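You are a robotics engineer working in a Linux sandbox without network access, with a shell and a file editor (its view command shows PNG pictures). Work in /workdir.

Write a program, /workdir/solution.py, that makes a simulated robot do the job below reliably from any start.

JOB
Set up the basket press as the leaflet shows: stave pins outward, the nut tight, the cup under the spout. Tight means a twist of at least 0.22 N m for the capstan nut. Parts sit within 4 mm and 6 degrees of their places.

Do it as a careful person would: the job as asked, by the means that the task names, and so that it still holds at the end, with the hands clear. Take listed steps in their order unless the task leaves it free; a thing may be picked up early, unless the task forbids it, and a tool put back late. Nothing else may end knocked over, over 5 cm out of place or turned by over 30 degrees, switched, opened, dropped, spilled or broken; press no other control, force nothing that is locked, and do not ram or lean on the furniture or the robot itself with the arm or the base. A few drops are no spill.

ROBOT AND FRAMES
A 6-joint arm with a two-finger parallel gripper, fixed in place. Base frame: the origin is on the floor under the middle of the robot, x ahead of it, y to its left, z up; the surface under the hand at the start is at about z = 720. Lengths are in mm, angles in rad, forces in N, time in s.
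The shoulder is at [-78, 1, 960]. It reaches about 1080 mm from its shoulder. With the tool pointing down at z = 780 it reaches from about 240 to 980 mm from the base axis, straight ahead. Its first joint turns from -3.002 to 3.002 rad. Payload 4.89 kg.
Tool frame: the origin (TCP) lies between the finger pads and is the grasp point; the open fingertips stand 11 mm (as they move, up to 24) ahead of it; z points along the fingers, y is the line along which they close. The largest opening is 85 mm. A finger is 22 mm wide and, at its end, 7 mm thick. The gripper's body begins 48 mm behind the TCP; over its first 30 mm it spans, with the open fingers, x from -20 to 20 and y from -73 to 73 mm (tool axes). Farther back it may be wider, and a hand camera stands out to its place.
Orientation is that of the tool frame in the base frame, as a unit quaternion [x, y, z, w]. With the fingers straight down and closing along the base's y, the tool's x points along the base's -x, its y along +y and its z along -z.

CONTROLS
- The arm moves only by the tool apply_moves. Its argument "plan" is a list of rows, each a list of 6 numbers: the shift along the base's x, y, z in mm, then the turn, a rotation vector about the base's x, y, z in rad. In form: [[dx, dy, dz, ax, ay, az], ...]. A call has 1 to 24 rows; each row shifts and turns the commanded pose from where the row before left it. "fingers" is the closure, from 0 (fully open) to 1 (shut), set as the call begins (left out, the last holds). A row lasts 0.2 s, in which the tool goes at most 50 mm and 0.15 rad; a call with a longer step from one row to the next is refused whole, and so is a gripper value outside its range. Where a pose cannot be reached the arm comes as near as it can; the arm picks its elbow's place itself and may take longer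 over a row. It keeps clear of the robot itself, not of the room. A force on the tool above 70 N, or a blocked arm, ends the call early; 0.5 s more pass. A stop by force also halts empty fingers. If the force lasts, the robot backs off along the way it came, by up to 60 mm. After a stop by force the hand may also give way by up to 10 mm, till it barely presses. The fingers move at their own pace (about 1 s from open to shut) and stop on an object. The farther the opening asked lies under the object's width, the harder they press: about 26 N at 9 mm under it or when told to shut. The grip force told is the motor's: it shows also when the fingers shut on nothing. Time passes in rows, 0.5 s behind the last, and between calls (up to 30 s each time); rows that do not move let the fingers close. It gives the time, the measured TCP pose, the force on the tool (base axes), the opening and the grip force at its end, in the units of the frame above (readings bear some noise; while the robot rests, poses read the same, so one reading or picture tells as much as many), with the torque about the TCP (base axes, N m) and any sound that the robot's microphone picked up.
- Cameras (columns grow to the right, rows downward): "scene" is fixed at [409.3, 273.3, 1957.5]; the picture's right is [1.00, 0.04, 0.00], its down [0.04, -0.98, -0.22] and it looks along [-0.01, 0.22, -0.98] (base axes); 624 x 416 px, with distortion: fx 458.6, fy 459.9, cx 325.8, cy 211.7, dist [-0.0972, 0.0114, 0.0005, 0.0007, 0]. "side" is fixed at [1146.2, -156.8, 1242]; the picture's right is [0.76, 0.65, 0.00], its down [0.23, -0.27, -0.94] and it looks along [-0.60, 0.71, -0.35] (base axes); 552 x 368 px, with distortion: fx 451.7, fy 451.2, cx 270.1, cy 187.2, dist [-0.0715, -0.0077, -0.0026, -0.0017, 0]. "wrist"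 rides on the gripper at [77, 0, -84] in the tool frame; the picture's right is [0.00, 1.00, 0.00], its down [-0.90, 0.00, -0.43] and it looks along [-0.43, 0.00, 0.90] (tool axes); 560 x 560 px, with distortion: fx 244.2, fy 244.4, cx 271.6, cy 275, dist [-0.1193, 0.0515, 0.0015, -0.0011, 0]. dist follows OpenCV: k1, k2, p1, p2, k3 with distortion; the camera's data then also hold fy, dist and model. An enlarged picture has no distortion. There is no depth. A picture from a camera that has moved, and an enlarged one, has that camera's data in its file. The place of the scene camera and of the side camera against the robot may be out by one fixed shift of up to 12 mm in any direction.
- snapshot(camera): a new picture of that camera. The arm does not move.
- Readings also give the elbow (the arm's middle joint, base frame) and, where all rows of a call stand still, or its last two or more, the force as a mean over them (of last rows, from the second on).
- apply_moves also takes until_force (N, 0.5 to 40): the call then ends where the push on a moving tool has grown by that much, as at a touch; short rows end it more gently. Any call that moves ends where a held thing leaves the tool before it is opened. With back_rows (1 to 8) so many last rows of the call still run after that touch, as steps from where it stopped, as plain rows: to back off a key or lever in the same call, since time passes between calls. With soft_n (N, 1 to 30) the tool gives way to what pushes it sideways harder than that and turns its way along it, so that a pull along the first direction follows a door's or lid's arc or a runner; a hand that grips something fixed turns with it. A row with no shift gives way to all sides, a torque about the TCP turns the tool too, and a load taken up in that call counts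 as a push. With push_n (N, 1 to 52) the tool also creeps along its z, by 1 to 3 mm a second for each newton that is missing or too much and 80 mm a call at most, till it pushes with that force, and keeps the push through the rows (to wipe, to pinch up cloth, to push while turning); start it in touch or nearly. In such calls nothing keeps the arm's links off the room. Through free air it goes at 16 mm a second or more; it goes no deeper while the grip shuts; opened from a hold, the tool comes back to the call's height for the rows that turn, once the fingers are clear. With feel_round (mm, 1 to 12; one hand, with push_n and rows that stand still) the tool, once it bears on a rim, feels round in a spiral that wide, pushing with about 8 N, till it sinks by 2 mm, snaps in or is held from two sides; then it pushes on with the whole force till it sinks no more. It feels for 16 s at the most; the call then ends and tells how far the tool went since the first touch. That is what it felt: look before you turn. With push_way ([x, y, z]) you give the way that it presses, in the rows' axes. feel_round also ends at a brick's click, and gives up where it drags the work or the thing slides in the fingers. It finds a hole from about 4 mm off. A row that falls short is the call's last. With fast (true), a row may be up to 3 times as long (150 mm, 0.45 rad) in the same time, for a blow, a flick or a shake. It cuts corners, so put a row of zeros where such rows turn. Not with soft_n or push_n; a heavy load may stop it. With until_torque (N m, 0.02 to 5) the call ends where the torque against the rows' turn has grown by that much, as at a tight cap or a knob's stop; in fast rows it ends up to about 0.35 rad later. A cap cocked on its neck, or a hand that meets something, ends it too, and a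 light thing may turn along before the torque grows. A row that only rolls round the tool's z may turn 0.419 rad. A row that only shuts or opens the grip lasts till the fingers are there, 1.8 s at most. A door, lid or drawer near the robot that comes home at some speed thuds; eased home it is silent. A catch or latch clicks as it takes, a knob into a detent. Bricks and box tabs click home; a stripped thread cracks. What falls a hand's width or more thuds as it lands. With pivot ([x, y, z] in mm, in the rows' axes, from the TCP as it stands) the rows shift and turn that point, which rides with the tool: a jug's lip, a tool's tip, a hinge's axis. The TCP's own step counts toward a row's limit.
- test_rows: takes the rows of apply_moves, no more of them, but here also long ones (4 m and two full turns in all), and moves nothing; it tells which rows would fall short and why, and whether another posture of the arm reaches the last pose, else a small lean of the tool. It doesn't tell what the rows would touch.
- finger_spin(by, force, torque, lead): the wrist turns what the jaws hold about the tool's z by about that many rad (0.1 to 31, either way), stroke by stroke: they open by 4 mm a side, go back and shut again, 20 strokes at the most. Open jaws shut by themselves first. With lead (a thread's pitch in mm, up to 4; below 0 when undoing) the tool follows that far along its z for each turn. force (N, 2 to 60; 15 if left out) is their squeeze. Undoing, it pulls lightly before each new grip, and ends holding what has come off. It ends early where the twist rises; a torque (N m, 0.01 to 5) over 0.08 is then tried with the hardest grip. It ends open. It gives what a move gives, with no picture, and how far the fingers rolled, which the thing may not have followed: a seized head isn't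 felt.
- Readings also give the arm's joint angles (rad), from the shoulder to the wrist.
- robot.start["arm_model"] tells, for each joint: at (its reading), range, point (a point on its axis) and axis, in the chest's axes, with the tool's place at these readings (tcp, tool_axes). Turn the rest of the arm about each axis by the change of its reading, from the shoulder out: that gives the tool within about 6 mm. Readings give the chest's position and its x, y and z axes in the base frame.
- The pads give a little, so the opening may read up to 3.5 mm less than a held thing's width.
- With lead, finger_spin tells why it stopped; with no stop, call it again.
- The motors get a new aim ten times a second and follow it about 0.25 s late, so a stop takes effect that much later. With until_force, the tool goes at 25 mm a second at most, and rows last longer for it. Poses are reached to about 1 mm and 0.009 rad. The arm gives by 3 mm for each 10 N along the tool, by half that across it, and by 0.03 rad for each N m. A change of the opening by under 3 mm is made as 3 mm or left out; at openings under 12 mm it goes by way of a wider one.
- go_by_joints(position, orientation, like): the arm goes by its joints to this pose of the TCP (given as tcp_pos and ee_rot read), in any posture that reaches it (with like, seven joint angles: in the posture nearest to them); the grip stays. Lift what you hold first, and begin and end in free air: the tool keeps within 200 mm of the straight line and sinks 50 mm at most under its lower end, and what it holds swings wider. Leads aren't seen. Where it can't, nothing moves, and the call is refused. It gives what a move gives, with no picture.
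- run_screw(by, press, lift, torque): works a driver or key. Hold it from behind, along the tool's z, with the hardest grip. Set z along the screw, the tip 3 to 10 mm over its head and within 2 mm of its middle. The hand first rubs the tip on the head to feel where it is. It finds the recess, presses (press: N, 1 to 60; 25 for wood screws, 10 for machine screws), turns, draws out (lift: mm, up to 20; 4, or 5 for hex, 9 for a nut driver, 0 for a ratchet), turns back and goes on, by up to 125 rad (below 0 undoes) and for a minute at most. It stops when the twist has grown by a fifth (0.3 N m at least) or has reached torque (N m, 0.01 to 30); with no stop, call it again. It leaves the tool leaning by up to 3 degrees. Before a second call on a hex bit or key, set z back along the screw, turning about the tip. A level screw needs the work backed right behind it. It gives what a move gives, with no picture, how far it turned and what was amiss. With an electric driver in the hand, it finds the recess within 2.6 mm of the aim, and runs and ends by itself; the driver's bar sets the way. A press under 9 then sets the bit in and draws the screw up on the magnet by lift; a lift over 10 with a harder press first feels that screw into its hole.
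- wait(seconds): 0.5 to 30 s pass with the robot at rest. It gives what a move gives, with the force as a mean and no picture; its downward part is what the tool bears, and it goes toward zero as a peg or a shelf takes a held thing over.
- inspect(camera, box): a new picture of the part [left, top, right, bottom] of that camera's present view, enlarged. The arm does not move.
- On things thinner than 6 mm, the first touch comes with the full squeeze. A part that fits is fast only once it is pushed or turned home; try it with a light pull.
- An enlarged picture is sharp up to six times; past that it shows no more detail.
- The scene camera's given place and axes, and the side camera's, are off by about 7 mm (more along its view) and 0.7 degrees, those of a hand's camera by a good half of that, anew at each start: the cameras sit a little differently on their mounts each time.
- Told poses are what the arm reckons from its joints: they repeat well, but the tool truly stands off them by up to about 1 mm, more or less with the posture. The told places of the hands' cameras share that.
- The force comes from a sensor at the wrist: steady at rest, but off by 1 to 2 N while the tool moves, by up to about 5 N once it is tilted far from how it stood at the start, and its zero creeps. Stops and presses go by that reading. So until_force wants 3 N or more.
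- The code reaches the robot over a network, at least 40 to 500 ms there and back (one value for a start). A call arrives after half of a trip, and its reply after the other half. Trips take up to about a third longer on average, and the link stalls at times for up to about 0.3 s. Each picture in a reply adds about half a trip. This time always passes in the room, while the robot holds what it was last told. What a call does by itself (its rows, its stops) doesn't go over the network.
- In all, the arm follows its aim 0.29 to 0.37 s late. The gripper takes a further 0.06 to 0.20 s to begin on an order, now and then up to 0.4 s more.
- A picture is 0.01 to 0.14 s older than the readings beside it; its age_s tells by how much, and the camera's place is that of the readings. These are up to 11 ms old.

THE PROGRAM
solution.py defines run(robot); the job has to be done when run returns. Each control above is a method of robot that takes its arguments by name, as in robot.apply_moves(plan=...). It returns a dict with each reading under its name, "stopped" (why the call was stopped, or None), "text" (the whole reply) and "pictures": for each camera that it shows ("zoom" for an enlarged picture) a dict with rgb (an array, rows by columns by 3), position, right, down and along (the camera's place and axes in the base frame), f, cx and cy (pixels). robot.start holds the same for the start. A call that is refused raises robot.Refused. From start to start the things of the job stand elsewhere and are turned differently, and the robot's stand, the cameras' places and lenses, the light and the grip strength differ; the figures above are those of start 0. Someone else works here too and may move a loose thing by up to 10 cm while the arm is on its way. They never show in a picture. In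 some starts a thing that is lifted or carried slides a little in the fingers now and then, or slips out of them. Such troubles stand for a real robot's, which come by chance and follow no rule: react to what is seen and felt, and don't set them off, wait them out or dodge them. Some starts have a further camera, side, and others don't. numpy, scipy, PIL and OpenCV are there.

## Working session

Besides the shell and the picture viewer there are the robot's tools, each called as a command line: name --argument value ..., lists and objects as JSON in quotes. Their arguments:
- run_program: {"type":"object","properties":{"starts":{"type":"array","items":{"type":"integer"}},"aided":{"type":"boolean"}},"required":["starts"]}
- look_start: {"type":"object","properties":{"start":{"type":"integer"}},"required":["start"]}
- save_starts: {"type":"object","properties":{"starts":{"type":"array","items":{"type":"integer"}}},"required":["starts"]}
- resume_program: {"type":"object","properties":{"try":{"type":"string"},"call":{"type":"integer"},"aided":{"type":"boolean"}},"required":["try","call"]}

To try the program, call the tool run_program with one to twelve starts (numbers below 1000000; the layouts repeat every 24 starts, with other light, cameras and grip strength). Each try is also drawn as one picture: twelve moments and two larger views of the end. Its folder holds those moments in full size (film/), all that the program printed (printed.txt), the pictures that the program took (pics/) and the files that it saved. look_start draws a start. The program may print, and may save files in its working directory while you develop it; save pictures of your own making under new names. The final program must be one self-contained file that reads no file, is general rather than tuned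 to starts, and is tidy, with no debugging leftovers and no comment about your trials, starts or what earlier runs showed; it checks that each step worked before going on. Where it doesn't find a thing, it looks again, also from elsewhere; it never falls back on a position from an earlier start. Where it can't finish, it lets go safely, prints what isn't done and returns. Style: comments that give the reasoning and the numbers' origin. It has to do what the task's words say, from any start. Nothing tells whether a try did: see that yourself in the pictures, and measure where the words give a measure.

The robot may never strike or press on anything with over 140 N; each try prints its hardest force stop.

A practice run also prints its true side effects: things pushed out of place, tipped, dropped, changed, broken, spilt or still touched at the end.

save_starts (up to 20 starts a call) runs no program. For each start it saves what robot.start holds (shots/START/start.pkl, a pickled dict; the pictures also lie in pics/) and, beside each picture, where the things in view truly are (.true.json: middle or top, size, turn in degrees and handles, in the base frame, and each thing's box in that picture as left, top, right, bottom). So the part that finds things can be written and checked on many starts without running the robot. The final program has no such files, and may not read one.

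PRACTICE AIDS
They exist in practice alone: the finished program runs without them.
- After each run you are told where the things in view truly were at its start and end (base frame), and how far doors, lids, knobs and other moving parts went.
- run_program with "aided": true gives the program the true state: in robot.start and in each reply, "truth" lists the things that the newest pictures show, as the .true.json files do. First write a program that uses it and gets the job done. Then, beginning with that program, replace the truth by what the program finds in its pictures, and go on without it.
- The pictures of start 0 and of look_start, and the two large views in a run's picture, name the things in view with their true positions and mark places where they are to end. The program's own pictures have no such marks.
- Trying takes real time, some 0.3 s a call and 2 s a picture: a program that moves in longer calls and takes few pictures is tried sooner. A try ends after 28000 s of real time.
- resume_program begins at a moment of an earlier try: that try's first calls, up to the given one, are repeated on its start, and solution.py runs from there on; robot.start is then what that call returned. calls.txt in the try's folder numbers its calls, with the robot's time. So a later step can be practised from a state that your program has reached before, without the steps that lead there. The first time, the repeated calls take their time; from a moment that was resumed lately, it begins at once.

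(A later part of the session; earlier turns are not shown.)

```bash
cd /workdir/dev/src; sed -n 300,600p 60_job.py; cd ..; cat t32.py t22.py
```

```text
        self.held, self.seen = inverse(self.arm.tcp) @ start, inverse(self.arm.tcp) @ seen
        self.carry_to(shifted(start, 8 * UP), 4)
        self.aim = None

    def check_load(self):
        """See how the part sits in the fingers now. One picture tells a slide far better than a
        pose, so it is held against the one taken as the fingers closed."""
        shape, tcp, pads = self.load.shape.fine, self.arm.tcp, self.pads()
        view, others = self.eyes.look_at(shape, tcp @ self.seen, 20), self.bench.solids(self.load)
        before = refine(shape, tcp @ self.seen, [view], others, SIDEWAYS, 1.5, pads)
        now = slid(shape, before, view, pads, others)
        if edge_support(shape, before if now is None else now, [view], others)[0] < 0.3:
            view = self.eyes.look(pads[:3, 3], 1.5 * shape.radius)
            guesses = [before if now is None else now, swung(self.load.shape, before, view, pads, others)]
            supports = [edge_support(shape, guess, [view], others)[0] for guess in guesses]
            now = guesses[1] if supports[1] > max(0.4, supports[0] + 0.2) else now
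        if now is not None:
            self.held = inverse(tcp) @ now @ inverse(before) @ tcp @ self.held
        now = before if now is None else now
        # Across the pads the picture is the better guide.
        off = inverse(pads) @ tcp @ self.held @ inverse(now) @ pads
        self.held = inverse(tcp) @ pads @ level(*off[:2, 3], 0, yaw_of(off)) @ inverse(pads) @ now
        self.seen = inverse(tcp) @ now

    def local_press(self):
        """The press as it shows from here, which takes out the arm's error in this posture."""
        press, view = self.bench.press, self.eyes.look(self.bench.press[:3, 3] + 80 * UP, 110)
        others = self.bench.solids(self.load)[1:] + [(self.load.shape, self.arm.tcp @ self.held)]
        seen = refine(PRESS, press, [view], others, (0.7, 0.7, 0.3, 1e-6, 1e-6, 0.001), 1.5)
        return seen if length(seen[:3, 3] - press[:3, 3]) < 1.5 else press

    def lower(self, goal, depth=5.0):
        """Lower the part until it bears on something, at most to a depth under the goal;
        returns how far above the goal it is then."""
        stopped = self.arm.move(shifted(goal, -depth * UP) @ inverse(self.held), 2.0, until_force=4)
        self.check(stopped if "left the tool" in (stopped or "") else None)
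        return self.load.middle[2] - carry(goal, self.load.shape.middle)[2]

    def let_go(self, gap):
        self.arm.grasp(max(gap, self.arm.gap + 4))
        self.load = None
        self.retreat()

    def set_down(self, goal):
        """Set the held part on the table. One that is turned over for that is looked at from all sides."""
        thing = self.load
        simple = tilt_of(goal) < 1 * DEG and tilt_of(thing.frame) < 25 * DEG
        self.carry_over(shifted(goal, 20 * UP))
        self.check_load()
        self.lower(goal, -18)  # a part that has swung in the fingers may touch down as early as this
        self.lower(goal, 8 if tilt_of(goal) < 1 * DEG else 1)
        self.let_go(self.grip.slack)
        thing.frame = goal
        if not (simple and self.locate(thing)):
            self.forget(thing)

    def drag(self, thing):
        """Draw a thing that the fingers can't get round into the clear, with their tips on it."""
        plan = plan_drag(self.bench, thing)
        if plan:
            tcp, shift = plan
            self.aim = tcp
            self.travel(shifted(tcp, LIFT * UP), 0)
            self.check(self.arm.move(shifted(tcp, 50 * UP)))
            self.check(self.arm.move(shifted(tcp, 6 * UP), until_force=5))
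            thing.frame = shifted(thing.frame, shift / 2)
            self.forget(thing)
            touched = self.arm.move(shifted(tcp, -10 * UP), 2.0, until_force=4)
            count = int(length(shift) / 4) + 1
            options = {"push_n": 6, "push_way": [0, 0, -1]} if touched else {"until_force": 10}
            self.arm.rows([STILL] * 5 + [[*shift / count, 0, 0, 0]] * count, **options)
            self.retreat()
            self.bench.failures.append(tcp)  # if the thing hasn't moved, the next try is a different one
            self.aim = None
        return bool(plan)

    def insert(self, slot):
        """Bring the held part to its place and seat it there."""
        thing, goal = self.load, self.bench.press @ slot
        outward, height, mouth, home, pokes = ENTRIES[thing.kind]
        if length(thing.middle - carry(goal, thing.shape.middle)) > 20:
            gate = gate_of(self.bench, thing.kind, goal)
            self.carry_over(gate)
            self.check_load()
            tcp = goal @ inverse(self.held)
            if strain(tcp) == np.inf or self.bench.room(tcp, self.grip.width, self.bench.solids(thing)) < 1:
                raise Trouble(f"the {thing.kind} has slid too far in the fingers")
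            self.carry_to(gate, until_force=4)
            if outward:
                self.carry_to(shifted(goal, height * UP), until_force=4)
        self.carry_to(shifted(goal, (mouth + 7) * UP), until_force=4)
        self.check_load()
        goal, rim = self.local_press() @ slot, mouth
        self.aim = goal @ inverse(self.held)
        for poke in pokes:
            aim = goal @ pose((*poke, 0))
            self.carry_to(shifted(aim, (rim + 5) * UP), until_force=6)
            rest = self.lower(aim, -rim - 2.5)
            rest = self.lower(aim) if rest < rim + 3.5 else rest
            if rest < home:
                return
            rim = max(mouth, rest)
            self.carry_to(shifted(thing.frame, 4 * UP))
        raise Trouble(f"the {thing.kind} doesn't go down into its place")

    def place(self, slot):
        thing = self.load
        self.insert(slot)
        self.let_go(self.grip.slack + (8 if thing.kind == "cup" else 0))  # the cup widens towards its rim
        thing.frame = level(*thing.frame[:3, 3], yaw_of(thing.frame)) if thing.kind == "nut" else self.bench.press @ slot
        # It was felt to go home, so a poorer likeness will do.
        if not self.locate(thing, 0.1) or not self.bench.sits_in(thing, slot):
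            self.forget(thing)
            raise Trouble(f"the {thing.kind} isn't seen in its place")
        thing.slot, self.aim = slot, None

    def screw(self):
        """Run the nut down and tighten it. The fingers take its hub between its arms, so each
        new grip begins with a look."""
        nut = next(t for t in self.bench.things if t.kind == "nut")
        arm, seat, opening = self.arm, self.bench.press @ nut.slot, 44
        if length((arm.tcp[:3, 3] - seat[:3, 3])[:2]) > 30 or lean_of(arm.tcp) > 5 * DEG:
            self.travel(within_reach(pose(seat[:3, 3] + 80 * UP, tool_axes(bearing(seat[:3, 3])))), opening)
        for _ in range(20):  # 10 mm of thread take 12 strokes of half a turn
            view, others = self.eyes.look_at(nut.shape, nut.frame, 25), self.bench.solids(nut)
            frame = sweep(nut.shape, level(*seat[:2, 3], nut.frame[2, 3]), [view], 0, 1, np.arange(0, 180, 3) * DEG, others)
            nut.frame = refine(nut.shape, frame, [view], others, (0.5, 0.5, 5, 1e-6, 1e-6, 0.3))
            if likeness("nut", nut.frame, [view], others) < 0.3:
                self.forget(nut)
                raise Trouble("the nut isn't seen on the spindle")
            # The pads sit firmest a sixteenth of a turn clockwise from square to the arms, where the hub
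            # is narrowest. Should they slip from there, they come up against the arms and drive those.
            place = (*seat[:2, 3], nut.frame[2, 3] + 11 + tip_reach(30))
            tcps = pose(place, tool_axes(yaw_of(nut.frame) + np.array([-22.5, 157.5]) * DEG))
            tcp = tcps[np.argmin(np.where(reachable(tcps), joints(tcps)[2], np.inf))]
            self.check(arm.follow(arc(arm.tcp, shifted(tcp, 30 * UP), 0), opening))
            self.check(arm.move(shifted(tcp, 5 * UP), until_force=5))
            self.approach(tcp)
            tight = self.stroke(nut, 0.2 if nut.frame[2, 3] - seat[2, 3] > 2.5 else 0.08)
            arm.grasp(opening)
            self.check(arm.move(shifted(arm.tcp, 40 * UP), 10))
            if tight:
                if nut.frame[2, 3] - seat[2, 3] > 4:
                    raise GiveUp("the nut binds before it reaches the disc")
                self.tight = True
                return
        raise GiveUp("the nut doesn't get tight")

    def twist(self):
        """The torque about the vertical, as the mean of four readings; one alone is off by 0.02 N m."""
        return np.mean([self.arm.note(self.robot.wait(seconds=0.5))["torque"][2] for _ in range(4)])

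    def stroke(self, nut, pace):
        """Grip the nut and turn it clockwise as far as the wrist goes, by pace in each row; True once it is tight."""
        arm, zero, careful = self.arm, self.twist(), 0
        arm.grasp(0)
        for _ in range(70):
            roll = joints(arm.tcp)[2]
            if roll > ROLL_LIMIT - 0.13:
                break
            # A stop takes effect 0.3 s late, and leaves no twist to read. So after one, the nut is
            # turned in steps of 0.04 rad, which add 0.05 N m each once it bears on the disc.
            count, step, options = (2, 0.02, {}) if careful else (22, pace, {"until_torque": 0.13})
            step = min(step, (ROLL_LIMIT - 0.1 - roll) / count)
            stopped = arm.rows([[0, 0, -PITCH * step / (2 * np.pi), 0, 0, -step]] * count + [STILL] * 2, **options)
            careful = 20 if stopped else max(0, careful - 1)
            nut.frame = shifted(nut.frame, -PITCH * (joints(arm.tcp)[2] - roll) / (2 * np.pi) * UP)
            if arm.torque[2] - zero > TIGHT - 0.03 and self.twist() - zero > TIGHT:
                return True
        return False

    # ---- the steps

    def move_aside(self, thing, goals=None):
        plan = plan_aside(self.bench, thing, goals)
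        if plan:
            self.pick(thing, plan[0])
            self.set_down(plan[1])
        return bool(plan)

    def transfer(self, things, goals):
        plan = things and plan_transfer(self.bench, things, goals)
        if plan:
            self.pick(*plan[:2])
            self.place(inverse(self.bench.press) @ plan[2])
        return bool(plan)

    def advance(self, kind):
        """Put one part of a kind in its place, or make that easier."""
        bench = self.bench
        things, goals = bench.loose(kind), [bench.press @ slot for slot in bench.open_slots(kind)]
        # What has fallen into the press comes out first, from the top down; then what has fallen elsewhere.
        fallen = sorted((t for t in bench.loose() if bench.astray(t) or t.kind == kind and not t.standing), key=lambda t: -t.middle[2])
        for thing in fallen:
            if thing.kind == kind and tilt_of(thing.frame) < 25 * DEG and self.transfer([thing], goals):
                return
            if self.move_aside(thing, goals if thing.kind == kind else None) or bench.astray(thing) and self.drag(thing):
                return
        standing = [t for t in things if t.standing]
        if self.transfer(standing, goals) or any(self.move_aside(thing, goals) for thing in standing):
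            return
        # It can't be taken as it lies: draw it into the clear, or clear away a neighbour.
        apart = {t: length(t.middle - things[0].middle) - t.shape.radius for t in bench.loose() if t is not things[0]}
        neighbours = [t for t in sorted(apart, key=apart.get) if apart[t] < 90]
        ways = [functools.partial(self.drag, things[0])] + [functools.partial(self.move_aside, t) for t in neighbours[:2]]
        self.stuck += 1  # each time, another way comes first
        if not any(ways[(self.stuck + k) % len(ways)]() for k in range(len(ways))):
            self.doubts.append(things[0].middle)
            raise Trouble(f"no way is found to take the {kind}")

    def recover(self):
        """Get the hand empty and clear, and look at whatever may have been upset."""
        if self.load:
            self.check(self.arm.move(shifted(self.arm.tcp, 6 * UP), 3))
            self.check_load()
            held = Grip(self.load.shape, inverse(self.held), self.grip.width, 0, False, 8)
            plan = plan_aside(self.bench, self.load, held=held)
            if not plan:
                raise GiveUp(f"no place is found to set the {self.load.kind} down")
            self.set_down(plan[1])
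        while self.doubts:
            point = self.doubts.pop()
            self.doubts = [p for p in self.doubts if length((p - point)[:2]) > 80]
            self.review(point)

    def finished(self):
        """Look the press over from all sides; False if the cup has to be set again."""
        bench = self.bench
        views = self.views_round(bench.press[:3, 3] + 120 * UP, 170)
        for thing in bench.things:
            if thing.kind in ("stave", "hoop", "block", "cup"):  # the rest is hidden, or held by the spindle
                others = bench.solids(thing)
                thing.frame = refine(thing.shape, thing.frame, views, others, (2, 2, 2, 0.02, 0.02, 0.05))
                if not bench.sits_in(thing, thing.slot, 4, 6 * DEG) or likeness(thing.kind, thing.frame, views, others) < 0.15:
                    if thing.kind != "cup":
                        raise GiveUp(f"a {thing.kind} is off its place under the tight nut")
                    self.forget(thing)
                    return False
        return True

    def work(self):
        """Take the leaflet's steps in their order, each as often as it needs."""
        self.find_press()
        self.survey_bench()
        self.carry_on()

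    def carry_on(self):
        searches, most, idle = 0, 0, 0
        while idle < 30:  # a fallen part takes up to four steps: out of the press, on its side, upright, into place
            seated = sum(t.slot is not None for t in self.bench.things)
            most, idle = max(most, seated), 0 if seated > most else idle + 1
            try:
                self.recover()
                lost = next((kind for kind in ORDER if self.bench.missing(kind)), None)
                kind = next((kind for kind in ORDER if self.bench.open_slots(kind)), None)
                if lost:
                    searches += 1
                    if searches > 6:
                        raise GiveUp(f"a {lost} isn't found")
                    self.search(lost)
                elif kind in ("cup", None) and not self.tight:
                    self.screw()
                elif kind:
                    self.advance(kind)
                elif self.finished():
                    return
            except Trouble as trouble:
                print(f"Trying again: {trouble}.")
                if self.aim is not None:
                    self.bench.failures.append(self.aim)
                self.aim = None
        raise GiveUp("too many steps have failed")

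    def stand_clear(self):
        """Lower whatever is in the hand till it bears on something, let go, and rise."""
        arm = self.arm
        if self.load:
            with contextlib.suppress(OutOfReach):
                arm.move(shifted(arm.tcp, (TABLE - arm.tcp[2, 3]) * UP), 5, until_force=4)
            arm.grasp(self.grip.slack)
        with contextlib.suppress(OutOfReach):
            arm.move(shifted(arm.tcp, 30 * way_in(arm.tcp)), 6)
            arm.move(within_reach(shifted(arm.tcp, max(0, SAFE + 60 - arm.tcp[2, 3]) * UP)), 30)

    def left_to_do(self):
        kinds = [kind for kind in ORDER if not self.bench or self.bench.open_slots(kind)]
        return [f"place the {kind}" + "s" * (COUNTS[kind] > 1) for kind in kinds] + ["tighten the nut"] * (not self.tight)


def run(robot):
    job = Job(robot)
    try:
        job.work()
        print("The press is set up.")
    except Exception as reason:  # whatever ends the work, the hand must let go and stand clear
        job.stand_clear()
        print(f"Stopped: {reason}. Not done: {', '.join(job.left_to_do()) or 'to put that right'}.")
from t22 import *
B=load('../runs/020_start16/state_0409_stave.pkl');t=B.loose('stave')[0]
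tcp,sh=plan_drag(B,t);print(carry(inverse(B.press),tcp[:3,3]),sh)
for p in (tcp,shifted(tcp,sh),pose(carry(B.press,(-65.35,98.91,47)),tcp[:3,:3]),pose(carry(B.press,(-92.41,126.01,35.6)),tcp[:3,:3])):
    L=links(p);d=length(carry(B.press,PRESS.cloud)-L[:,None]);i,j=np.unravel_index(d.argmin(),d.shape)
    print('room %.1f'%B.room(p,0,B.solids(t)),'link',i,carry(inverse(B.press),L[i]),'to',PRESS.cloud[j],'d %.1f'%d.min(),d.min(1).round())
f=sorted(__import__('glob').glob('../runs/029_start17/state_*hoop.pkl'))[3];B=load(f);t=B.loose('hoop')[0];goals=[B.press@s for s in B.open_slots('hoop')]
print(f,_:=(inverse(B.press)@t.frame)[:3,3],yaw_of(inverse(B.press)@t.frame)/DEG,'bearing',(bearing(t.middle)-yaw_of(B.press))/DEG)
sp=free_spots(B,t);print(carry(inverse(B.press),sp),length(np.array(sp)[:,:2]-SHOULDER[:2]))
trial=Bench(B.press,[x for x in B.things if x is not t])
for s in sp[:3]:
    print([bool(plan_transfer(trial,[Thing('hoop',f)],goals)) for f in on_spots(t.shape,np.eye(3),[s])[:9]])
import sys,pickle,time
from core import *
np.set_printoptions(suppress=True,precision=2,linewidth=200)
def load(f):
    st=pickle.load(open(f,'rb'));B=Bench(st['press'])
    for k,fr,sl in st['things']:
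        t=Thing(k,fr);t.slot=sl;B.things.append(t)
    return B
if __name__=='__main__':
  for f,kind in (('../runs/019_start3/state_0076_bag.pkl','bag'),('../runs/019_start1/state_0511_block.pkl','block')):
    B=load(f);P=B.press
    print(f,'press',P[:3,3],yaw_of(P)/DEG,'r',length(P[:2,3]-SHOULDER[:2]))
    for t in B.things:
        if t.kind==kind: print(' ',t.kind,(inverse(P)@t.frame)[:3,3],yaw_of(inverse(P)@t.frame)/DEG,t.slot is not None)
    things=B.loose(kind);goals=[P@s for s in B.open_slots(kind)]
    options=[g for g in grips(kind) if g.fits]
    places=grip_costs(goals,options);picks=grip_costs([t.frame for t in things],options)
    gates=np.array([shifted(gate_of(B,kind,g),40*UP) for g in goals])
    print(' finite places',np.isfinite(places).sum(1),'picks',np.isfinite(picks).sum(1))
    rows=[]
    for k,g in enumerate(goals):
        for j,gr in enumerate(options):
            if np.isfinite(places[k,j]) and gr.sound and gr.wide-gr.width>10:
                tcp=g@gr.local
                rows.append((min(B.room(shifted(tcp,b*way_in(tcp)),gr.slack,B.solids(*things)) for b in (0,20,50)),reachable(gates[k]@gr.local),lean_of(tcp)/DEG,places[k,j],picks[0,j],*gr.local[:3,3],gr.width))
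    rows=np.array(rows,float);rows=rows[np.argsort(-rows[:,0])]
    print(len(rows));print(rows[:12])
```

```bash
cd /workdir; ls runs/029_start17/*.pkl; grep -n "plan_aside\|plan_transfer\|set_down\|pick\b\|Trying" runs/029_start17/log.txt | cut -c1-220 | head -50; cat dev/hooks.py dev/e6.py
```

```text
runs/029_start17/state_0380_hoop.pkl
runs/029_start17/state_0387_review.pkl
runs/029_start17/state_0401_hoop.pkl
runs/029_start17/state_0417_hoop.pkl
runs/029_start17/state_0433_hoop.pkl
runs/029_start17/state_0449_hoop.pkl
runs/029_start17/state_0465_hoop.pkl
runs/029_start17/state_0481_hoop.pkl
runs/029_start17/state_0497_hoop.pkl
runs/029_start17/state_0513_hoop.pkl
82:    self.pick(thing, plan[0])
86:  File "solution.py", line 1964, in pick
import pickle as _pk, time as _time, builtins as _bi, traceback as _tb
np.set_printoptions(suppress=True,precision=2,linewidth=220)
_LOG=open('log.txt','a');_T0=_time.time();_JOB=[None];_N=[0]
def log(*a): _bi.print('[%4d]'%(_time.time()-_T0),*a,file=_LOG,flush=True)
def _wrap(owner,name,after=None,before=None):
    f=getattr(owner,name) if owner else globals()[name]
    def g(*a,**k):
        s=before(*a,**k) if before else None
        r=f(*a,**k)
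        if after: after(r,s,*a,**k)
        return r
    setattr(owner,name,g) if owner else globals().__setitem__(name,g)
def _d(A,B): return np.r_[(inverse(A)@B)[:3,3],Rotation.from_matrix((inverse(A)@B)[:3,:3]).as_rotvec()/DEG]
def _draw(view,items,tag):
    im=view.raw.copy()
    for shape,frame,col in items:
        o=Outline(view,shape,frame)
        for q in view.project(carry(frame,o.points)): cv2.circle(im,tuple(np.int32(q*16).tolist()),12,col,-1,cv2.LINE_AA,4)
    _N[0]+=1;cv2.imwrite('v%03d_%s.jpg'%(_N[0],tag),im[...,::-1]);return 'v%03d'%_N[0]
_wrap(None,'swung',lambda r,s,shape,frame,view,pads,others:log('   SWUNG?',_d(frame,r),'%.2f %.2f'%(edge_support(shape,frame,[view],others)[0],edge_support(shape,r,[view],others)[0]),_draw(view,[(shape,r,(0,255,0))],'swung')))
_oi=OutOfReach.__init__
def _oi2(s,*a): _oi(s,*a);log('   SHORT at',_JOB[0].arm.tcp[:3,3],_JOB[0].arm.reply['text'][-200:].replace('\n',' | '))
OutOfReach.__init__=_oi2
_wrap(Job,'__init__',lambda r,s,j,*a:_JOB.__setitem__(0,j))
def _rows(r,s,arm,plan,gap=None,**k):
    r=arm.reply
    extra=[l for l in r['text'].split('\n') if l.split(':')[0] not in('t','tcp_pos','ee_rot','force','mean force','torque','finger_gap','grip_force','joint angles','elbow','chest position','chest axes') and not l.startswith('joints allow') and l.strip()]
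    if r['stopped'] or k.get('push_n') or k.get('until_torque') or gap==0 or 'sound' in r['text'] or 'leant' in r['text']:
        log('     rows t=%.0f'%r['t'],len(plan),gap,k,'->',carry(inverse(_JOB[0].bench.press),arm.tcp[:3,3]) if _JOB[0].bench else arm.tcp[:3,3],'F',arm.force,'T',np.round(arm.torque,3).tolist(),'gap',arm.gap,' | '.join(extra).replace('the force on the tool changed by as much as was asked; the commanded pose now lies on the row\'s line, as far along as the tool got','touch')[:260])
_wrap(Arm,'rows',_rows)
def _P(p): return carry(inverse(_JOB[0].bench.press),p)
def _fit(r,s,kind,frame,views,*a,**k):
    if len(views)==1: log('   fit',kind,'moved',_d(frame,r[0]),'score %.2f'%r[1],_draw(views[0],[(SHAPES[kind],r[0],(0,255,0))],kind))
    elif _DET[0]>1: log('   cand',kind,_P(carry(r[0],SHAPES[kind].middle)),'score %.2f'%r[1])
_wrap(None,'fit',_fit)
_DET=[0];_LAST=[None]
_wrap(Eyes,'look',lambda r,s,*a,**k:_LAST.__setitem__(0,r))
def _cl(r,s,j):
    d=_d(s,j.held);t=j.arm.tcp
    log('   load','SLID' if length(d[:3])>1.2 else 'ok',d,'sup %.2f'%edge_support(j.load.shape.fine,t@j.seen,[_LAST[0]],j.bench.solids(j.load))[0],_draw(_LAST[0],[(j.load.shape,t@j.seen,(0,255,0))],'held'))
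_wrap(Job,'check_load',_cl,lambda j:j.held)
_wrap(Job,'local_press',lambda r,s,j:log('   press',_d(j.bench.press,r)[:3]))
_wrap(Job,'lower',lambda r,s,j,*a:log('   lower %.1f'%r,'F',j.arm.force))
_wrap(Job,'find_press',lambda r,s,j:log('press',j.bench.press[:3,3],yaw_of(j.bench.press)))
_wrap(None,'spot_tray',lambda r,s,*a:log('  tray',r))
_wrap(None,'calibrate',lambda r,s,v,f:log('  calib',r[2],edge_support(PRESS,r[0],v)))
def _fp(r,s,j):
    _DET[0]=2;log('found',{k:sum(t.kind==k for t in j.bench.things) for k in COUNTS if j.bench.missing(k)},len(j.bench.things))
_wrap(Job,'survey_bench',_fp)
_wrap(Job,'pick',None,lambda j,t,g:log('PICK',t.kind,_P(t.middle),'tilt %.0f lean %.0f'%(tilt_of(t.frame)/DEG,lean_of(t.frame@g.local)/DEG),'pad',carry(g.local,[0,0,tip_reach(g.width)-10]),'w',g.width,g.wide,'call',_CALLS[0]))
_wrap(Job,'insert',None,lambda j,s:log('  INSERT',s[:3,3],round(yaw_of(s)/DEG),'call',_CALLS[0]))
_wrap(Job,'set_down',None,lambda j,g:log('  SETDOWN',(inverse(j.bench.press)@g)[:3,3],'tilt %.0f'%(tilt_of(g)/DEG),'call',_CALLS[0]))
_wrap(Job,'stroke',lambda r,s,j,nut,pace:log('   stroke',r,_d(j.bench.press,nut.frame)))
_wrap(Job,'twist',lambda r,s,j:log('   twist %.3f'%r,'gap',j.arm.gap))
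_wrap(Terrain,'route',lambda r,s,*a:r is None and log('   NOROUTE'))
def _save(j,name):
    _pk.dump(dict(call=_CALLS[0],press=j.bench.press,mount=j.eyes.mount,blue=j.eyes.blue,doubts=j.doubts,tight=j.tight,things=[(t.kind,t.frame,t.slot) for t in j.bench.things]),open('state_%s.pkl'%name,'wb'))
def _state(j,kind):
    log('STEP',kind,'call',_CALLS[0],'t',j.arm.reply['t'],'MB',__import__('resource').getrusage(0).ru_maxrss>>10);_save(j,'%04d_%s'%(_CALLS[0],kind))
_wrap(Job,'advance',None,_state)
_wrap(Job,'screw',None,lambda j:_state(j,'screw'))
_wrap(Job,'finished',lambda r,s,j:log('FINAL',r,[(t.kind,np.round(_d(j.bench.press@t.slot,t.frame),1).tolist()) for t in j.bench.things if t.slot is not None and t.kind in('block','hoop','cup')]),lambda j:_state(j,'final'))
_wrap(Job,'drag',lambda r,s,j,t:log('DRAG',t.kind,r))
_wrap(None,'seek',lambda r,s,kind,views,*a:log('   seek',kind,_P(carry(r[0],SHAPES[kind].middle)),'tilt %.0f score %.2f'%(tilt_of(r[0])/DEG,r[1]),_draw(views[-1],[(SHAPES[kind],r[0],(0,255,0))],'seek')))
_wrap(Job,'take_stock',lambda r,s,*a:r and log('   doubted',[(t.kind,_P(t.middle).round().tolist(),round(sc,2)) for sc,t in r]))
def _review(j,point):
    log('REVIEW',_P(point),'call',_CALLS[0]);d=j.doubts;j.doubts=d+[point];_save(j,'%04d_review'%_CALLS[0]);j.doubts=d
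_wrap(Job,'review',None,_review)
_wrap(Job,'search',None,lambda j,*a:(log('SEARCH','call',_CALLS[0]),_save(j,'%04d_search'%_CALLS[0])))
def _dump(j,views,name,**more):
    _pk.dump(dict(more,truth=list(_TRUTH),press=j.bench.press,things=[(t.kind,t.frame,t.slot) for t in j.bench.things],views=[{k:x for k,x in v.__dict__.items() if k not in('rgb','hue','grain','hand_triangles')} for v in views]),open(name,'wb'))
def print(*a): log('PRINT',*a)
_CALLS=[0];_TRUTH=[];_LIMIT=[5400]
class _Count:
    def __init__(s,r):
        s.r=r;s.start=r.start;s.Refused=r.Refused;s.extra=0
        if 'wrist' not in (r.start.get('pictures') or {}): s.start=dict(r.start,pictures=r.snapshot(camera='wrist')['pictures']);_CALLS[0]+=1
    def __getattr__(s,n):
        f=getattr(s.r,n)
        def g(**k):
            if _time.time()-_T0>_LIMIT[0]: raise RuntimeError('dev time guard')
            _CALLS[0]+=1;r=f(**k)
            for t in r.get('truth') or []: _TRUTH.append(t)
            return r
        return g
def _restore(j,st):
    j.bench=Bench(np.array(st['press']));j.eyes.mount=np.array(st['mount']);j.eyes.blue=np.array(st['blue']);_CALLS[0]+=st['call'];_DET[0]=2
    j.tight=st.get('tight',False);j.doubts=[np.array(p) for p in st.get('doubts',[])]
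    for k,f,sl in st['things']:
        t=Thing(k,np.array(f));t.slot=None if sl is None else np.array(sl);j.bench.things.append(t)
def run(robot):
    global _T0;_T0=_time.time()
    j=Job(_Count(robot))
    try:
        if '_STATE' in globals(): _restore(j,_STATE);j.carry_on()
        else: j.work()
        log('DONE')
    except GiveUp as e: log('GAVE UP',e)
    except Exception: log(_tb.format_exc()[-900:])
```

```bash
cd /workdir/dev/src; cat 40_vision.py 45_find.py
```

```text
# ------------------------------------------------------------------------------------ vision

def edge_field(rgb, floor=None):
    """Edges as a field of doubled angles, near length 1 on a clear edge whatever its contrast."""
    gx, gy = (cv2.Sobel(rgb, cv2.CV_32F, *order, scale=1 / 8) for order in ((1, 0), (0, 1)))
    xx, yy, xy = (gx * gx).sum(2), (gy * gy).sum(2), (gx * gy).sum(2)
    floor = floor or max(16.0, 9 * float(np.median(xx + yy)))  # three times the noise, 4 levels at least
    return np.dstack([xx - yy, 2 * xy]) / (xx + yy + floor)[..., None]


def doubled_angle(normals):
    return np.c_[normals[:, 0] ** 2 - normals[:, 1] ** 2, 2 * normals[:, 0] * normals[:, 1]]


class View:
    """One picture with its camera. mount corrects the camera's told pose, in its own axes;
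    blue is the table's colour as this camera sees it."""

    def __init__(self, picture, mount=None, tcp=None, gap=FULL_GAP, blue=(0, 0)):
        left, _, right = np.linalg.svd(np.c_[picture["right"], picture["down"], picture["along"]])
        self.told = pose(picture["position"], left @ right)
        self.mount = np.eye(4) if mount is None else mount
        self.tcp, self.gap, self.blue = tcp, gap, blue
        self.focal = np.array([picture["f"], picture.get("fy", picture["f"])])
        self.centre = np.array([picture["cx"], picture["cy"]])
        self.distortion = np.array(picture.get("dist", np.zeros(5)), float)
        self.raw = np.asarray(picture["rgb"])
        self.size = np.array(self.raw.shape[1::-1])

    def rgb(self):
        return cv2.GaussianBlur(np.float32(self.raw), (0, 0), 0.8)

    def tinted(self, blue):
        self.blue = blue
        self.__dict__.pop("hue", None)
        return self

    @property
    def camera(self):
        return self.told @ self.mount

    @property
    def eye(self):
        return self.camera[:3, 3]

    def project(self, points):
        seen = carry(inverse(self.camera), points)
        flat = seen[..., :2] / np.maximum(seen[..., 2:], 1e-3)
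        if self.distortion.any():
            k1, k2, p1, p2, _ = self.distortion
            x, y = np.clip(flat[..., 0], -1.6, 1.6), np.clip(flat[..., 1], -1.6, 1.6)
            r2 = x * x + y * y
            gain = 1 + k1 * r2 + k2 * r2 * r2
            flat = np.stack([x * gain + 2 * p1 * x * y + p2 * (r2 + 2 * x * x),
                             y * gain + p1 * (r2 + 2 * y * y) + 2 * p2 * x * y], -1)
        return flat * self.focal + self.centre

    def inside(self, pixels, margin=2):
        return ((pixels >= margin) & (pixels < self.size - 1 - margin)).all(-1)

    def scale(self, point):
        """Pixels for each mm at a point."""
        return self.focal[0] / max(carry(inverse(self.camera), point)[2], 30.0)

    @staticmethod
    def read(image, pixels):
        """Values of an image between its pixels; 0 outside it."""
        x, y = (np.atleast_2d(np.clip(pixels[..., k], -9, 9999).astype(np.float32)) for k in (0, 1))
        values = cv2.remap(image, x, y, cv2.INTER_LINEAR) if x.size else np.zeros(0)
        return values.reshape(pixels.shape[:-1] + image.shape[2:])

    def grain(self):
        return edge_field(self.rgb)

    def hue(self):
        """The two colour measures of TINTS for each pixel."""
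        return np.log(self.rgb + 4) @ np.float32([[1, 1], [0, -2], [-1, 1]]) - np.float32(self.blue)

    def hand_triangles(self):
        if self.tcp is None:
            return np.zeros((0, 3, 3))
        return carry(self.tcp, hand_at(round(self.gap)).triangles)


def occluders(view, middle, radius, others):
    """Triangles of the hand, and of those other things that may stand before a ball."""
    sight = middle - view.eye
    found = [view.hand_triangles]
    for shape, frame in others:
        to_other = carry(frame, shape.middle) - view.eye
        share = np.clip(to_other @ sight / (sight @ sight), 0, 1)
        if length(to_other - share * sight) < shape.radius + radius * share:
            found.append(carry(frame, shape.triangles))
    return np.concatenate(found)


class Outline:
    """The edge points of a shape that a view shows: its contour, and its creases."""

    def __init__(self, view, shape, frame, others=()):
        eye = carry(inverse(frame), view.eye)
        facing = (shape.beside * (eye - shape.edge)[:, None]).sum(2) > 0
        contour = facing[:, 0] != facing[:, 1]
        keep = np.flatnonzero(contour | (facing.all(1) & shape.crease))
        keep = keep[view.inside(view.project(carry(frame, shape.edge[keep])))]
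        lifted = shape.edge[keep] + 0.15 * shape.beside[keep].sum(1)  # off the surface, which would hide itself
        clear = ~hidden(lifted, eye, shape.triangles)
        keep, lifted = keep[clear], lifted[clear]
        screen = occluders(view, carry(frame, shape.middle), shape.radius, others)
        keep = keep[~hidden(carry(frame, lifted), view.eye, screen)]
        self.view, self.points, self.tangents, self.contour = view, shape.edge[keep], shape.tangent[keep], contour[keep]
        self.found = self.normals = self.weights = None

    def pixels(self, frame):
        """The points in the picture, and the unit normals of their edges there."""
        pixels = self.view.project(carry(frame, self.points))
        along = unit(self.view.project(carry(frame, self.points + 0.5 * self.tangents)) - pixels)
        return pixels, np.c_[-along[:, 1], along[:, 0]]

    def match(self, frame, window):
        """Seek each point's edge within a window (pixels) along its normal."""
        pixels, normals = self.pixels(frame)
        steps = np.arange(-window - 1, window + 1.01, 0.5)
        ladder = pixels[:, None] + normals[:, None] * steps[:, None]
        sideways = normals[:, None, ::-1] * (1.5, -1.5)
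        profile = sum(View.read(self.view.rgb, ladder + k * sideways) for k in (-1, 0, 1)) / 3
        slope, steps = length(profile[:, 2:] - profile[:, :-2]), steps[2:-2]
        before, here, after = slope[:, :-2], slope[:, 1:-1], slope[:, 2:]
        peaks = np.where((here >= before) & (here >= after), here, 0)
        best = np.arange(len(pixels)), np.argmax(np.sqrt(peaks) * np.exp(-0.5 * (steps / (0.8 * window)) ** 2), 1)
        between = (before[best] - after[best]) / np.minimum(before[best] - 2 * here[best] + after[best], -1e-6)
        self.found = pixels + normals * (steps[best[1]] + 0.25 * np.clip(between, -1, 1))[:, None]
        self.normals = normals
        # A step of 20 levels a pixel is a sure edge. Creases are rounded, so they count for less.
        self.weights = (np.minimum(peaks[best], 20) / 20 * (peaks[best] > 3) * np.where(self.contour, 1.0, 0.6)
                        * self.view.inside(pixels, window + 2))

    def misfit(self, frame):
        return ((self.view.project(carry(frame, self.points)) - self.found) * self.normals).sum(1)

    def support(self, frame):
        """For each point, about 1 where the picture has an edge of its direction, else about 0."""
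        pixels, normals = self.pixels(frame)
        return (View.read(self.view.grain, pixels) * doubled_angle(normals)).sum(1)


def solve(misfit, weights, spread, tolerance, start=None):
    """Robust Gauss-Newton. spread is how far each unknown is likely to lie from 0; a misfit
    well over the tolerance (pixels) is taken for a wrong edge."""
    values = np.zeros(len(spread)) if start is None else start
    base = misfit(values)
    slopes = np.array([(misfit(values + 1e-4 * e) - base) / 1e-4 for e in np.eye(len(values))]).T
    prior, change = 1 / np.asarray(spread) ** 2, np.zeros(len(values))
    for _ in range(8):
        trust = weights ** 2 / (1 + ((base + slopes @ change) / tolerance) ** 2)
        change = -np.linalg.solve(slopes.T @ (slopes * trust[:, None]) + np.diag(prior),
                                  slopes.T @ (trust * base) + prior * values)
    return values + change


def nudged(frame, values, basis):
    """A pose shifted by values[:3] and turned by values[3:], along and about the axes of basis."""
    return basis @ pose(values[:3], turn(values[3:])) @ inverse(basis) @ frame


STANDING = (20, 20, 1e-4, 1e-6, 1e-6, 0.3)  # a thing that rests at a known height: x, y and yaw are free
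FREE = (20, 20, 20, 0.3, 0.3, 0.3)


def refine(shape, frame, views, others=(), spread=STANDING, reach=2.5, basis=None):
    """Pull a pose, good to about reach (mm), onto the pictures' edges."""
    basis = pose(carry(frame, shape.middle)) if basis is None else basis
    values, now = np.zeros(6), frame
    for share in (1.0, 0.7, 0.45, 0.3, 0.0):
        if share in (1.0, 0.45):
            outlines = [o for o in (Outline(view, shape, now, others) for view in views) if len(o.points) > 5]
        if not outlines:
            break
        windows = [max(2.0, round(share * reach * o.view.scale(carry(now, shape.middle)))) for o in outlines]
        for outline, window in zip(outlines, windows):
            outline.match(now, window)
        values = solve(lambda v: np.concatenate([o.misfit(nudged(frame, v, basis)) for o in outlines]),
                       np.concatenate([o.weights for o in outlines]), spread, max(windows) / 4, values)
        now = nudged(frame, values, basis)
    return now


def sweep(shape, frame, views, span, step, turns=(0.0,), others=(), basis=None):
    """Try shifts within +-span and the given turns, in the x-y plane of basis (else a level one).
    Returns the pose whose edges fit best."""
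    middle = carry(frame, shape.middle)
    basis = pose(middle) if basis is None else basis
    steps = np.arange(-span, span + 1e-6, step)
    shifts = np.array([(x, y, 0) for x in steps for y in steps]) @ basis[:3, :3].T
    fields = [cv2.GaussianBlur(view.grain, (0, 0), max(0.6, 0.45 * step * view.scale(middle))) for view in views]
    best, best_score = frame, -np.inf
    for angle in turns:
        turned = nudged(frame, (0, 0, 0, 0, 0, angle), basis)
        scores, count = np.zeros(len(shifts)), 1
        for view, field in zip(views, fields):
            outline = Outline(view, shape, turned, others)
            if len(outline.points) > 5:
                thin = slice(None, None, len(outline.points) // 250 + 1)
                normals = outline.pixels(turned)[1][thin]
                pixels = view.project(carry(turned, outline.points[thin]) + shifts[:, None])
                scores += (View.read(field, pixels) * doubled_angle(normals)).sum((1, 2))
                count += len(normals)
        if scores.max() / count > best_score:
            best, best_score = shifted(turned, shifts[scores.argmax()]), scores.max() / count
    return best


def edge_support(shape, frame, views, others=()):
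    """Mean support of a shape's contour in the views, and the number of points it rests on."""
    values = [np.zeros(0)]
    for view in views:
        outline = Outline(view, shape, frame, others)
        if len(outline.points):
            values.append(outline.support(frame)[outline.contour])
    values = np.concatenate(values)
    return (values.mean() if len(values) else 0.0), len(values)


def tint_match(hue, kind):
    """Near 1 for colours within a kind's range, near 0 well outside it."""
    first, second, first_width, second_width = TINTS.get(kind, (0, 0, np.inf, np.inf))
    off = ((hue[..., 0] - first) / first_width) ** 2 + ((hue[..., 1] - second) / second_width) ** 2
    return 1 / (1 + off * off * off)


def tint_support(kind, shape, frame, views, others=()):
    """How much of a shape's visible surface has the colour of that kind."""
    values = [np.zeros(1)]
    thin = slice(None, None, len(shape.face) // 300 + 1)
    for view in views:
        eye = carry(inverse(frame), view.eye)
        points = (shape.face + 0.2 * shape.normal)[thin][(unit(eye - shape.face) * shape.normal).sum(1)[thin] > 0.2]
        points = carry(frame, points[~hidden(points, eye, shape.triangles)])
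        points = points[view.inside(view.project(points))]
        points = points[~hidden(points, view.eye, occluders(view, carry(frame, shape.middle), shape.radius, others))]
        if len(points):
            values.append(tint_match(View.read(view.hue, view.project(points)), kind))
    return np.concatenate(values).mean()


def spot_tray(view):
    """The red tray round its grey floor: returns the middle and how red the ring is."""
    logs = np.log(view.rgb + 3)
    # This measure ignores a warm or cool light. The tray has 0.4 to 0.8; tiles and woods have under 0.2.
    red = np.clip((logs @ (1, -2, 1) - 0.2) / 0.2, 0, 1).astype(np.float32)
    step = 3.0
    grid = np.stack(np.meshgrid(np.arange(-600, 1200, step), np.arange(-1100, 1100, step), [TABLE + 85.0]), -1)[:, :, 0]
    flat = View.read(red, view.project(grid))
    radius = step * length(np.stack(np.meshgrid(np.arange(-42, 43), np.arange(-42, 43)), -1))
    ring, rest = (radius > 64) & (radius < 95), (radius < 58) | ((radius > 105) & (radius < 125))
    score = cv2.filter2D(flat, -1, (ring / ring.sum() - rest / rest.sum()).astype(np.float32))
    best = np.unravel_index(score.argmax(), score.shape)
    return grid[best] * (1, 1, 0) + TABLE * UP, float(score[best])


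def calibrate(views, frames):
    """Solve for the camera's mount and the press's pose together. frames holds the press as each
    view alone shows it; they disagree by the mount's error, which turns with the tool."""
    press = level(*np.mean([f[:2, 3] for f in frames], 0), TABLE, yaw_of(frames[0]))
    outlines = [Outline(view, PRESS, frame) for view, frame in zip(views, frames)]
    spread = (20, 20, 0.05, 1e-6, 1e-6, 0.1) + (6,) * 3 + (0.01,) * 3

    def misfit(values):
        for view in views:
            view.mount = pose(values[6:9], turn(values[9:]))
        return np.concatenate([o.misfit(nudged(press, values[:6], press)) for o in outlines])

    values = np.zeros(12)
    for tolerance in (20.0, 3.0, 1.0, 0.6, 0.5):
        if tolerance != 3.0:
            for outline, frame in zip(outlines, frames):
                outline.match(frame, 3.0)
        values = solve(misfit, np.concatenate([o.weights for o in outlines]), spread, tolerance, values)
        error = np.abs(misfit(values))[np.concatenate([o.weights for o in outlines]) > 0.3]
        frames = [nudged(press, values[:6], press)] * len(views)
    return frames[0], views[0].mount, float(np.median(error))


class TopView:
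    """Several views laid on one level grid. Only at its true height does an edge fall on the same
    cells in all of them, so a shape is sought by its upper edges, each in the slice of its height."""

    STEP = 2.0

    def __init__(self, views, frame, bounds):
        self.views, self.frame = views, frame
        xs, ys = np.arange(*bounds[:2], self.STEP), np.arange(*bounds[2:], self.STEP)
        self.grid = np.stack(np.meshgrid(xs, ys, [0.0]), -1)[:, :, 0]
        self.weights = [self._weight(view) for view in views]
        self.slices = {}

    @staticmethod
    def _weight(view):
        """Steep rays count most, as they pass the fewest other things; the hand's pixels count nothing."""
        pixels = np.stack(np.meshgrid(*map(np.arange, view.size)), -1)
        rays = np.dstack([(pixels - view.centre) / view.focal, np.ones(pixels.shape[:2])]) @ view.camera[:3, :3].T
        slant = length(rays[..., :2]) / np.maximum(-rays[..., 2], 1e-3)
        weight = np.float32(np.exp(-(slant / 0.8) ** 2) * view.inside(pixels, 4))
        for triangle in view.hand_triangles[((view.hand_triangles - view.eye) @ view.camera[:3, 2] > 10).all(1)]:
            cv2.fillConvexPoly(weight, np.int32(view.project(triangle)), 0)
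        return weight

    def _warp(self, view, image, z):
        """An image of a view (enlarged, so without distortion) as it falls on the grid at a height."""
        cells = inverse(view.camera) @ self.frame @ pose(self.grid[0, 0] + UP * z, np.eye(3) * self.STEP)
        lens = np.array([[view.focal[0], 0, view.centre[0]], [0, view.focal[1], view.centre[1]], [0, 0, 1]])
        return cv2.warpPerspective(image, lens @ cells[:3, [0, 1, 3]], self.grid.shape[1::-1],
                                   flags=cv2.INTER_LINEAR | cv2.WARP_INVERSE_MAP)

    def edges(self, z):
        if z not in self.slices:
            total, shares = np.zeros((2,) + self.grid.shape[:2], np.float32), 0.1
            for view, weight in zip(self.views, self.weights):
                share = self._warp(view, weight, z)
                if share.any():
                    x, y, w, h = cv2.boundingRect(np.uint8(share > 0))
                    part = np.s_[y:y + h, x:x + w]
                    field = edge_field(self._warp(view, view.rgb, z)[part], 40.0)
                    total[:, part[0], part[1]] += field.transpose(2, 0, 1) * share[part]
                    shares = shares + share
            self.slices[z] = [cv2.GaussianBlur(half / shares, (0, 0), 0.7) for half in total]
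        return self.slices[z]

    def tints(self, kind, heights):
        """For each height, how well the views agree on the kind's colour in each cell."""
        sums = np.zeros((len(heights),) + self.grid.shape[:2] + (2,), np.float32)
        for view, weight in zip(self.views, self.weights):
            image = np.dstack([weight * tint_match(view.hue, kind), weight])
            sums += [self._warp(view, image, z) for z in heights]
        return {z: [total[..., 0] / (total[..., 1] + 0.1)] for z, total in zip(heights, sums)}

    def _gather(self, images, points, factors):
        """Sum over the points of images[height], shifted by each point's place and weighted."""
        total = np.zeros(self.grid.shape[:2], np.float32)
        rows, columns = total.shape
        for (x, y, z), factor in zip(points, np.float32(factors)):
            i, j = round(y / self.STEP), round(x / self.STEP)
            if abs(i) < rows and abs(j) < columns:
                for image, weight in zip(images[round(z)], factor):
                    total[max(0, -i):rows - max(0, i), max(0, -j):columns - max(0, j)] += (
                        weight * image[max(0, i):rows + min(0, i), max(0, j):columns + min(0, j)])
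        return total / len(points)

    def candidates(self, kind, rest, yaws, count):
        """The likeliest poses of a kind that lies in a resting pose, best first."""
        shape, up = SHAPES[kind], rest[2, :3]
        facing = shape.beside @ up > 0.05
        keep = ((facing[:, 0] != facing[:, 1]) | (facing.all(1) & shape.crease)) & (np.abs(shape.tangent @ up) < 0.7)
        keep &= carry(rest, shape.edge)[:, 2] < 110  # higher edges leave the pictures
        keep[keep] = ~hidden(shape.edge[keep] + 0.15 * shape.beside[keep].sum(1), 3000 * up + 1, shape.triangles)
        keep = np.flatnonzero(keep)[::keep.sum() // 90 + 1]
        edges, tangents = carry(rest, shape.edge[keep]), shape.tangent[keep] @ rest[:3, :3].T
        across = np.arctan2(tangents[:, 0], -tangents[:, 1])
        # Whatever lies on the surface, or within it, shows the kind's colour from all sides.
        inner = carry(rest, shape.face - 1.0 * shape.normal)
        inner = inner[inner[:, 2] < 110]
        inner = inner[np.argsort(-inner[:, 2])[:max(30, len(inner) // 3)]]
        inner = inner[::len(inner) // 30 + 1]
        for points in (edges, inner):
            points[:, 2] = 6 * np.round(points[:, 2] / 6)  # a slice for each 6 mm of height
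        fields = {z: self.edges(z) for z in set(edges[:, 2])}
        tints = self.tints(kind, list(set(inner[:, 2])))
        best, best_yaw = np.zeros((2,) + self.grid.shape[:2], np.float32)
        for yaw in yaws:
            doubled = np.c_[np.cos(2 * (across + yaw)), np.sin(2 * (across + yaw))]
            score = self._gather(fields, carry(level(yaw=yaw), edges), doubled)
            score *= self._gather(tints, carry(level(yaw=yaw), inner), np.ones((len(inner), 1))) + 0.1
            best_yaw[score > best] = yaw
            best = np.maximum(best, score)
        found = []
        for _ in range(count):
            cell = np.unravel_index(best.argmax(), best.shape)
            found.append((float(best[cell]), self.frame @ level(*self.grid[cell], best_yaw[cell]) @ rest))
            best[length(self.grid - self.grid[cell]) < 22] = 0
        return found


def likeness(kind, frame, views, others=()):
    """From 0 to 1: a thing truly there scores 0.5 or more, by its edges and its colour."""
    edges, count = edge_support(SHAPES[kind], frame, views, others)
    if count < 12:
        return 0.0
    return edges * min(1.0, 0.3 + tint_support(kind, SHAPES[kind], frame, views, others))


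def pin_evidence(frame, views, others):
    """Above 0 where a stave's pin shows, below 0 where it should and doesn't, 0 where it is hidden."""
    screen = [*others, (STAVE_BODY, frame)]
    edges, count = edge_support(PIN, frame, views, screen)
    return (edges + tint_support("pin", PIN, frame, views, screen) - 0.25) * count / (count + 30)  # wood scores under 0.25


def on_lugs(frame, views, others, span):
    """A hoop's pose, turned by what its lugs alone tell; the ring's many edges say nothing of that."""
    return sweep(LUGS, frame, views, 0, 1.5, np.arange(-span, span + 1, 1.0) * DEG, others, frame)


def fit(kind, frame, views, others=(), span=4.0, turns=(0.0,)):
    """A resting thing's pose near a guess, and how like the thing the pictures are there."""
    shape = SHAPES[kind]
    middle = carry(frame, shape.middle)
    views = sorted((v for v in views if v.inside(v.project(middle), 10)), key=lambda v: length(v.eye - middle))[:5]
    frame = refine(shape, sweep(shape, frame, views, span, 1.0 if span < 9 else 2.0, turns, others), views, others)
    if kind == "stave" and tilt_of(frame) < 5 * DEG:
        frame = max((frame, frame @ level(yaw=np.pi)), key=lambda f: pin_evidence(f, views, others))
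    if kind == "hoop" and tilt_of(frame) < 5 * DEG:
        frame = on_lugs(frame, views, others, 15 if len(views) == 1 else 90)
    frame = refine(shape, frame, views, others, reach=1.5)
    return frame, likeness(kind, frame, views, others)


# How far a part is likely to be off in the pads' frame, whose z is the closing line:
SIDEWAYS = (1e-4, 1e-4, 0.7, 0.004, 0.004, 1e-6)  # with the play of the fingers
TAKEN = (0.7, 0.7, 0.3, 0.004, 0.004, 1e-6)  # as they close on it
SLID = (1.0, 1.0, 0.3, 0.004, 0.004, 0.015)  # from where a slide was found to end


def hanging(pads):
    """The pads' frame, turned about the closing line till its x points down."""
    return pads @ level(yaw=np.arctan2(-pads[2, 1], -pads[2, 0]))


def swung(shape, frame, view, pads, others):
    """A held part's likeliest pose after a swing of any size, up to where its weight hangs under the pads."""
    basis = hanging(pads)
    down, aside, _ = carry(inverse(basis) @ frame, shape.face.mean(0))
    most = -np.arctan2(aside, down)
    turns = np.linspace(0, most, 2 + int(abs(most) * shape.radius / 2))
    frame = sweep(shape, shifted(frame, 4 * basis[:3, 0]), [view], 6, 1.5, turns, others, basis)
    return refine(shape, frame, [view], others, SLID, 2.0, basis)


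def slid(shape, frame, view, pads, others):
    """A held part's pose after a slide along the pads, or None if the picture shows no slide."""
    basis, outline = hanging(pads), Outline(view, shape, frame, others)
    if len(outline.points) < 30:
        return None
    # The camera lies in the plane of the pads, so only the edges across that plane tell a slide.
    points, (pixels, normals) = carry(frame, outline.points), outline.pixels(frame)
    telling = np.hypot(*(((view.project(points + way) - pixels) * normals).sum(1) for way in basis[:3, :2].T))
    keep = np.flatnonzero(telling > 0.25 * telling.max())
    keep = keep[::len(keep) // 150 + 1]
    points, doubled = points[keep], doubled_angle(normals[keep])
    field = cv2.GaussianBlur(view.grain, (0, 0), 0.8)
    shifts = np.array([(x, y, 0) for x in np.arange(-4, 16, 0.5) for y in np.arange(-3, 3.1, 0.5)])
    # A part sinks, and swings as far as its weight hangs to one side; anything else needs more proof.
    lever = abs(carry(inverse(basis) @ frame, shape.middle)[1])
    swing = np.clip(4 + lever / 2, 4, 40) * DEG
    doubt = 0.04 * np.abs(shifts[:, 1]) + 0.002 * shifts[:, 0] + 0.04 * np.maximum(0, -shifts[:, 0])
    step = 0.7 / length(points - basis[:3, 3]).max()
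    angles = step * np.arange(-round(swing / step), round(swing / step) + 1)
    scores = np.array([(View.read(field, view.project(
        carry(nudged(np.eye(4), (0, 0, 0, 0, 0, angle), basis), points) + (shifts @ basis[:3, :3].T)[:, None]))
        * doubled).sum(2).mean(1) - doubt - 0.15 * abs(angle) / swing for angle in angles])
    angle, shift = np.unravel_index(scores.argmax(), scores.shape)
    unmoved = scores[np.abs(angles) < 1.5 * step][:, length(shifts) < 0.8].max()
    if scores.max() < unmoved + 0.08:
        return None
    return refine(shape, nudged(frame, (*shifts[shift], 0, 0, angles[angle]), basis), [view], others, SLID, 0.8, basis)


class Eyes:
    """The wrist camera."""

    def __init__(self, arm):
        self.arm = arm
        self.lens = arm.robot.start["pictures"]["wrist"]
        self.mount, self.blue = np.eye(4), (0, 0)

    def look(self, points, margin=10.0):
        """An enlarged picture that holds the points, with a margin (mm) round them."""
        camera = self.arm.tcp @ CAMERA
        right, down, along, position = camera[:3].T
        whole = View(dict(self.lens, position=position, right=right, down=down, along=along), self.mount)
        points = np.atleast_2d(points)
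        pixels = np.clip(whole.project(points), 0, whole.size)
        low, high = pixels.min(0), pixels.max(0)
        # Six times is the greatest enlargement that adds detail.
        half = (high - low).max() / 2 + margin * whole.scale(points.mean(0))
        half = np.clip(half, whole.size.min() / 12, whole.size.min() / 2 - 1)
        middle = np.clip((low + high) / 2, half, whole.size - 1 - half)
        corners = [int(v) for v in (*(middle - half), *(middle + half))]
        picture = self.arm.robot.inspect(camera="wrist", box=corners)["pictures"]["zoom"]
        return View(picture, self.mount, self.arm.tcp, self.arm.gap, self.blue)

    def look_at(self, shape, frame, margin=10.0):
        return self.look(carry(frame, shape.hull), margin)
```

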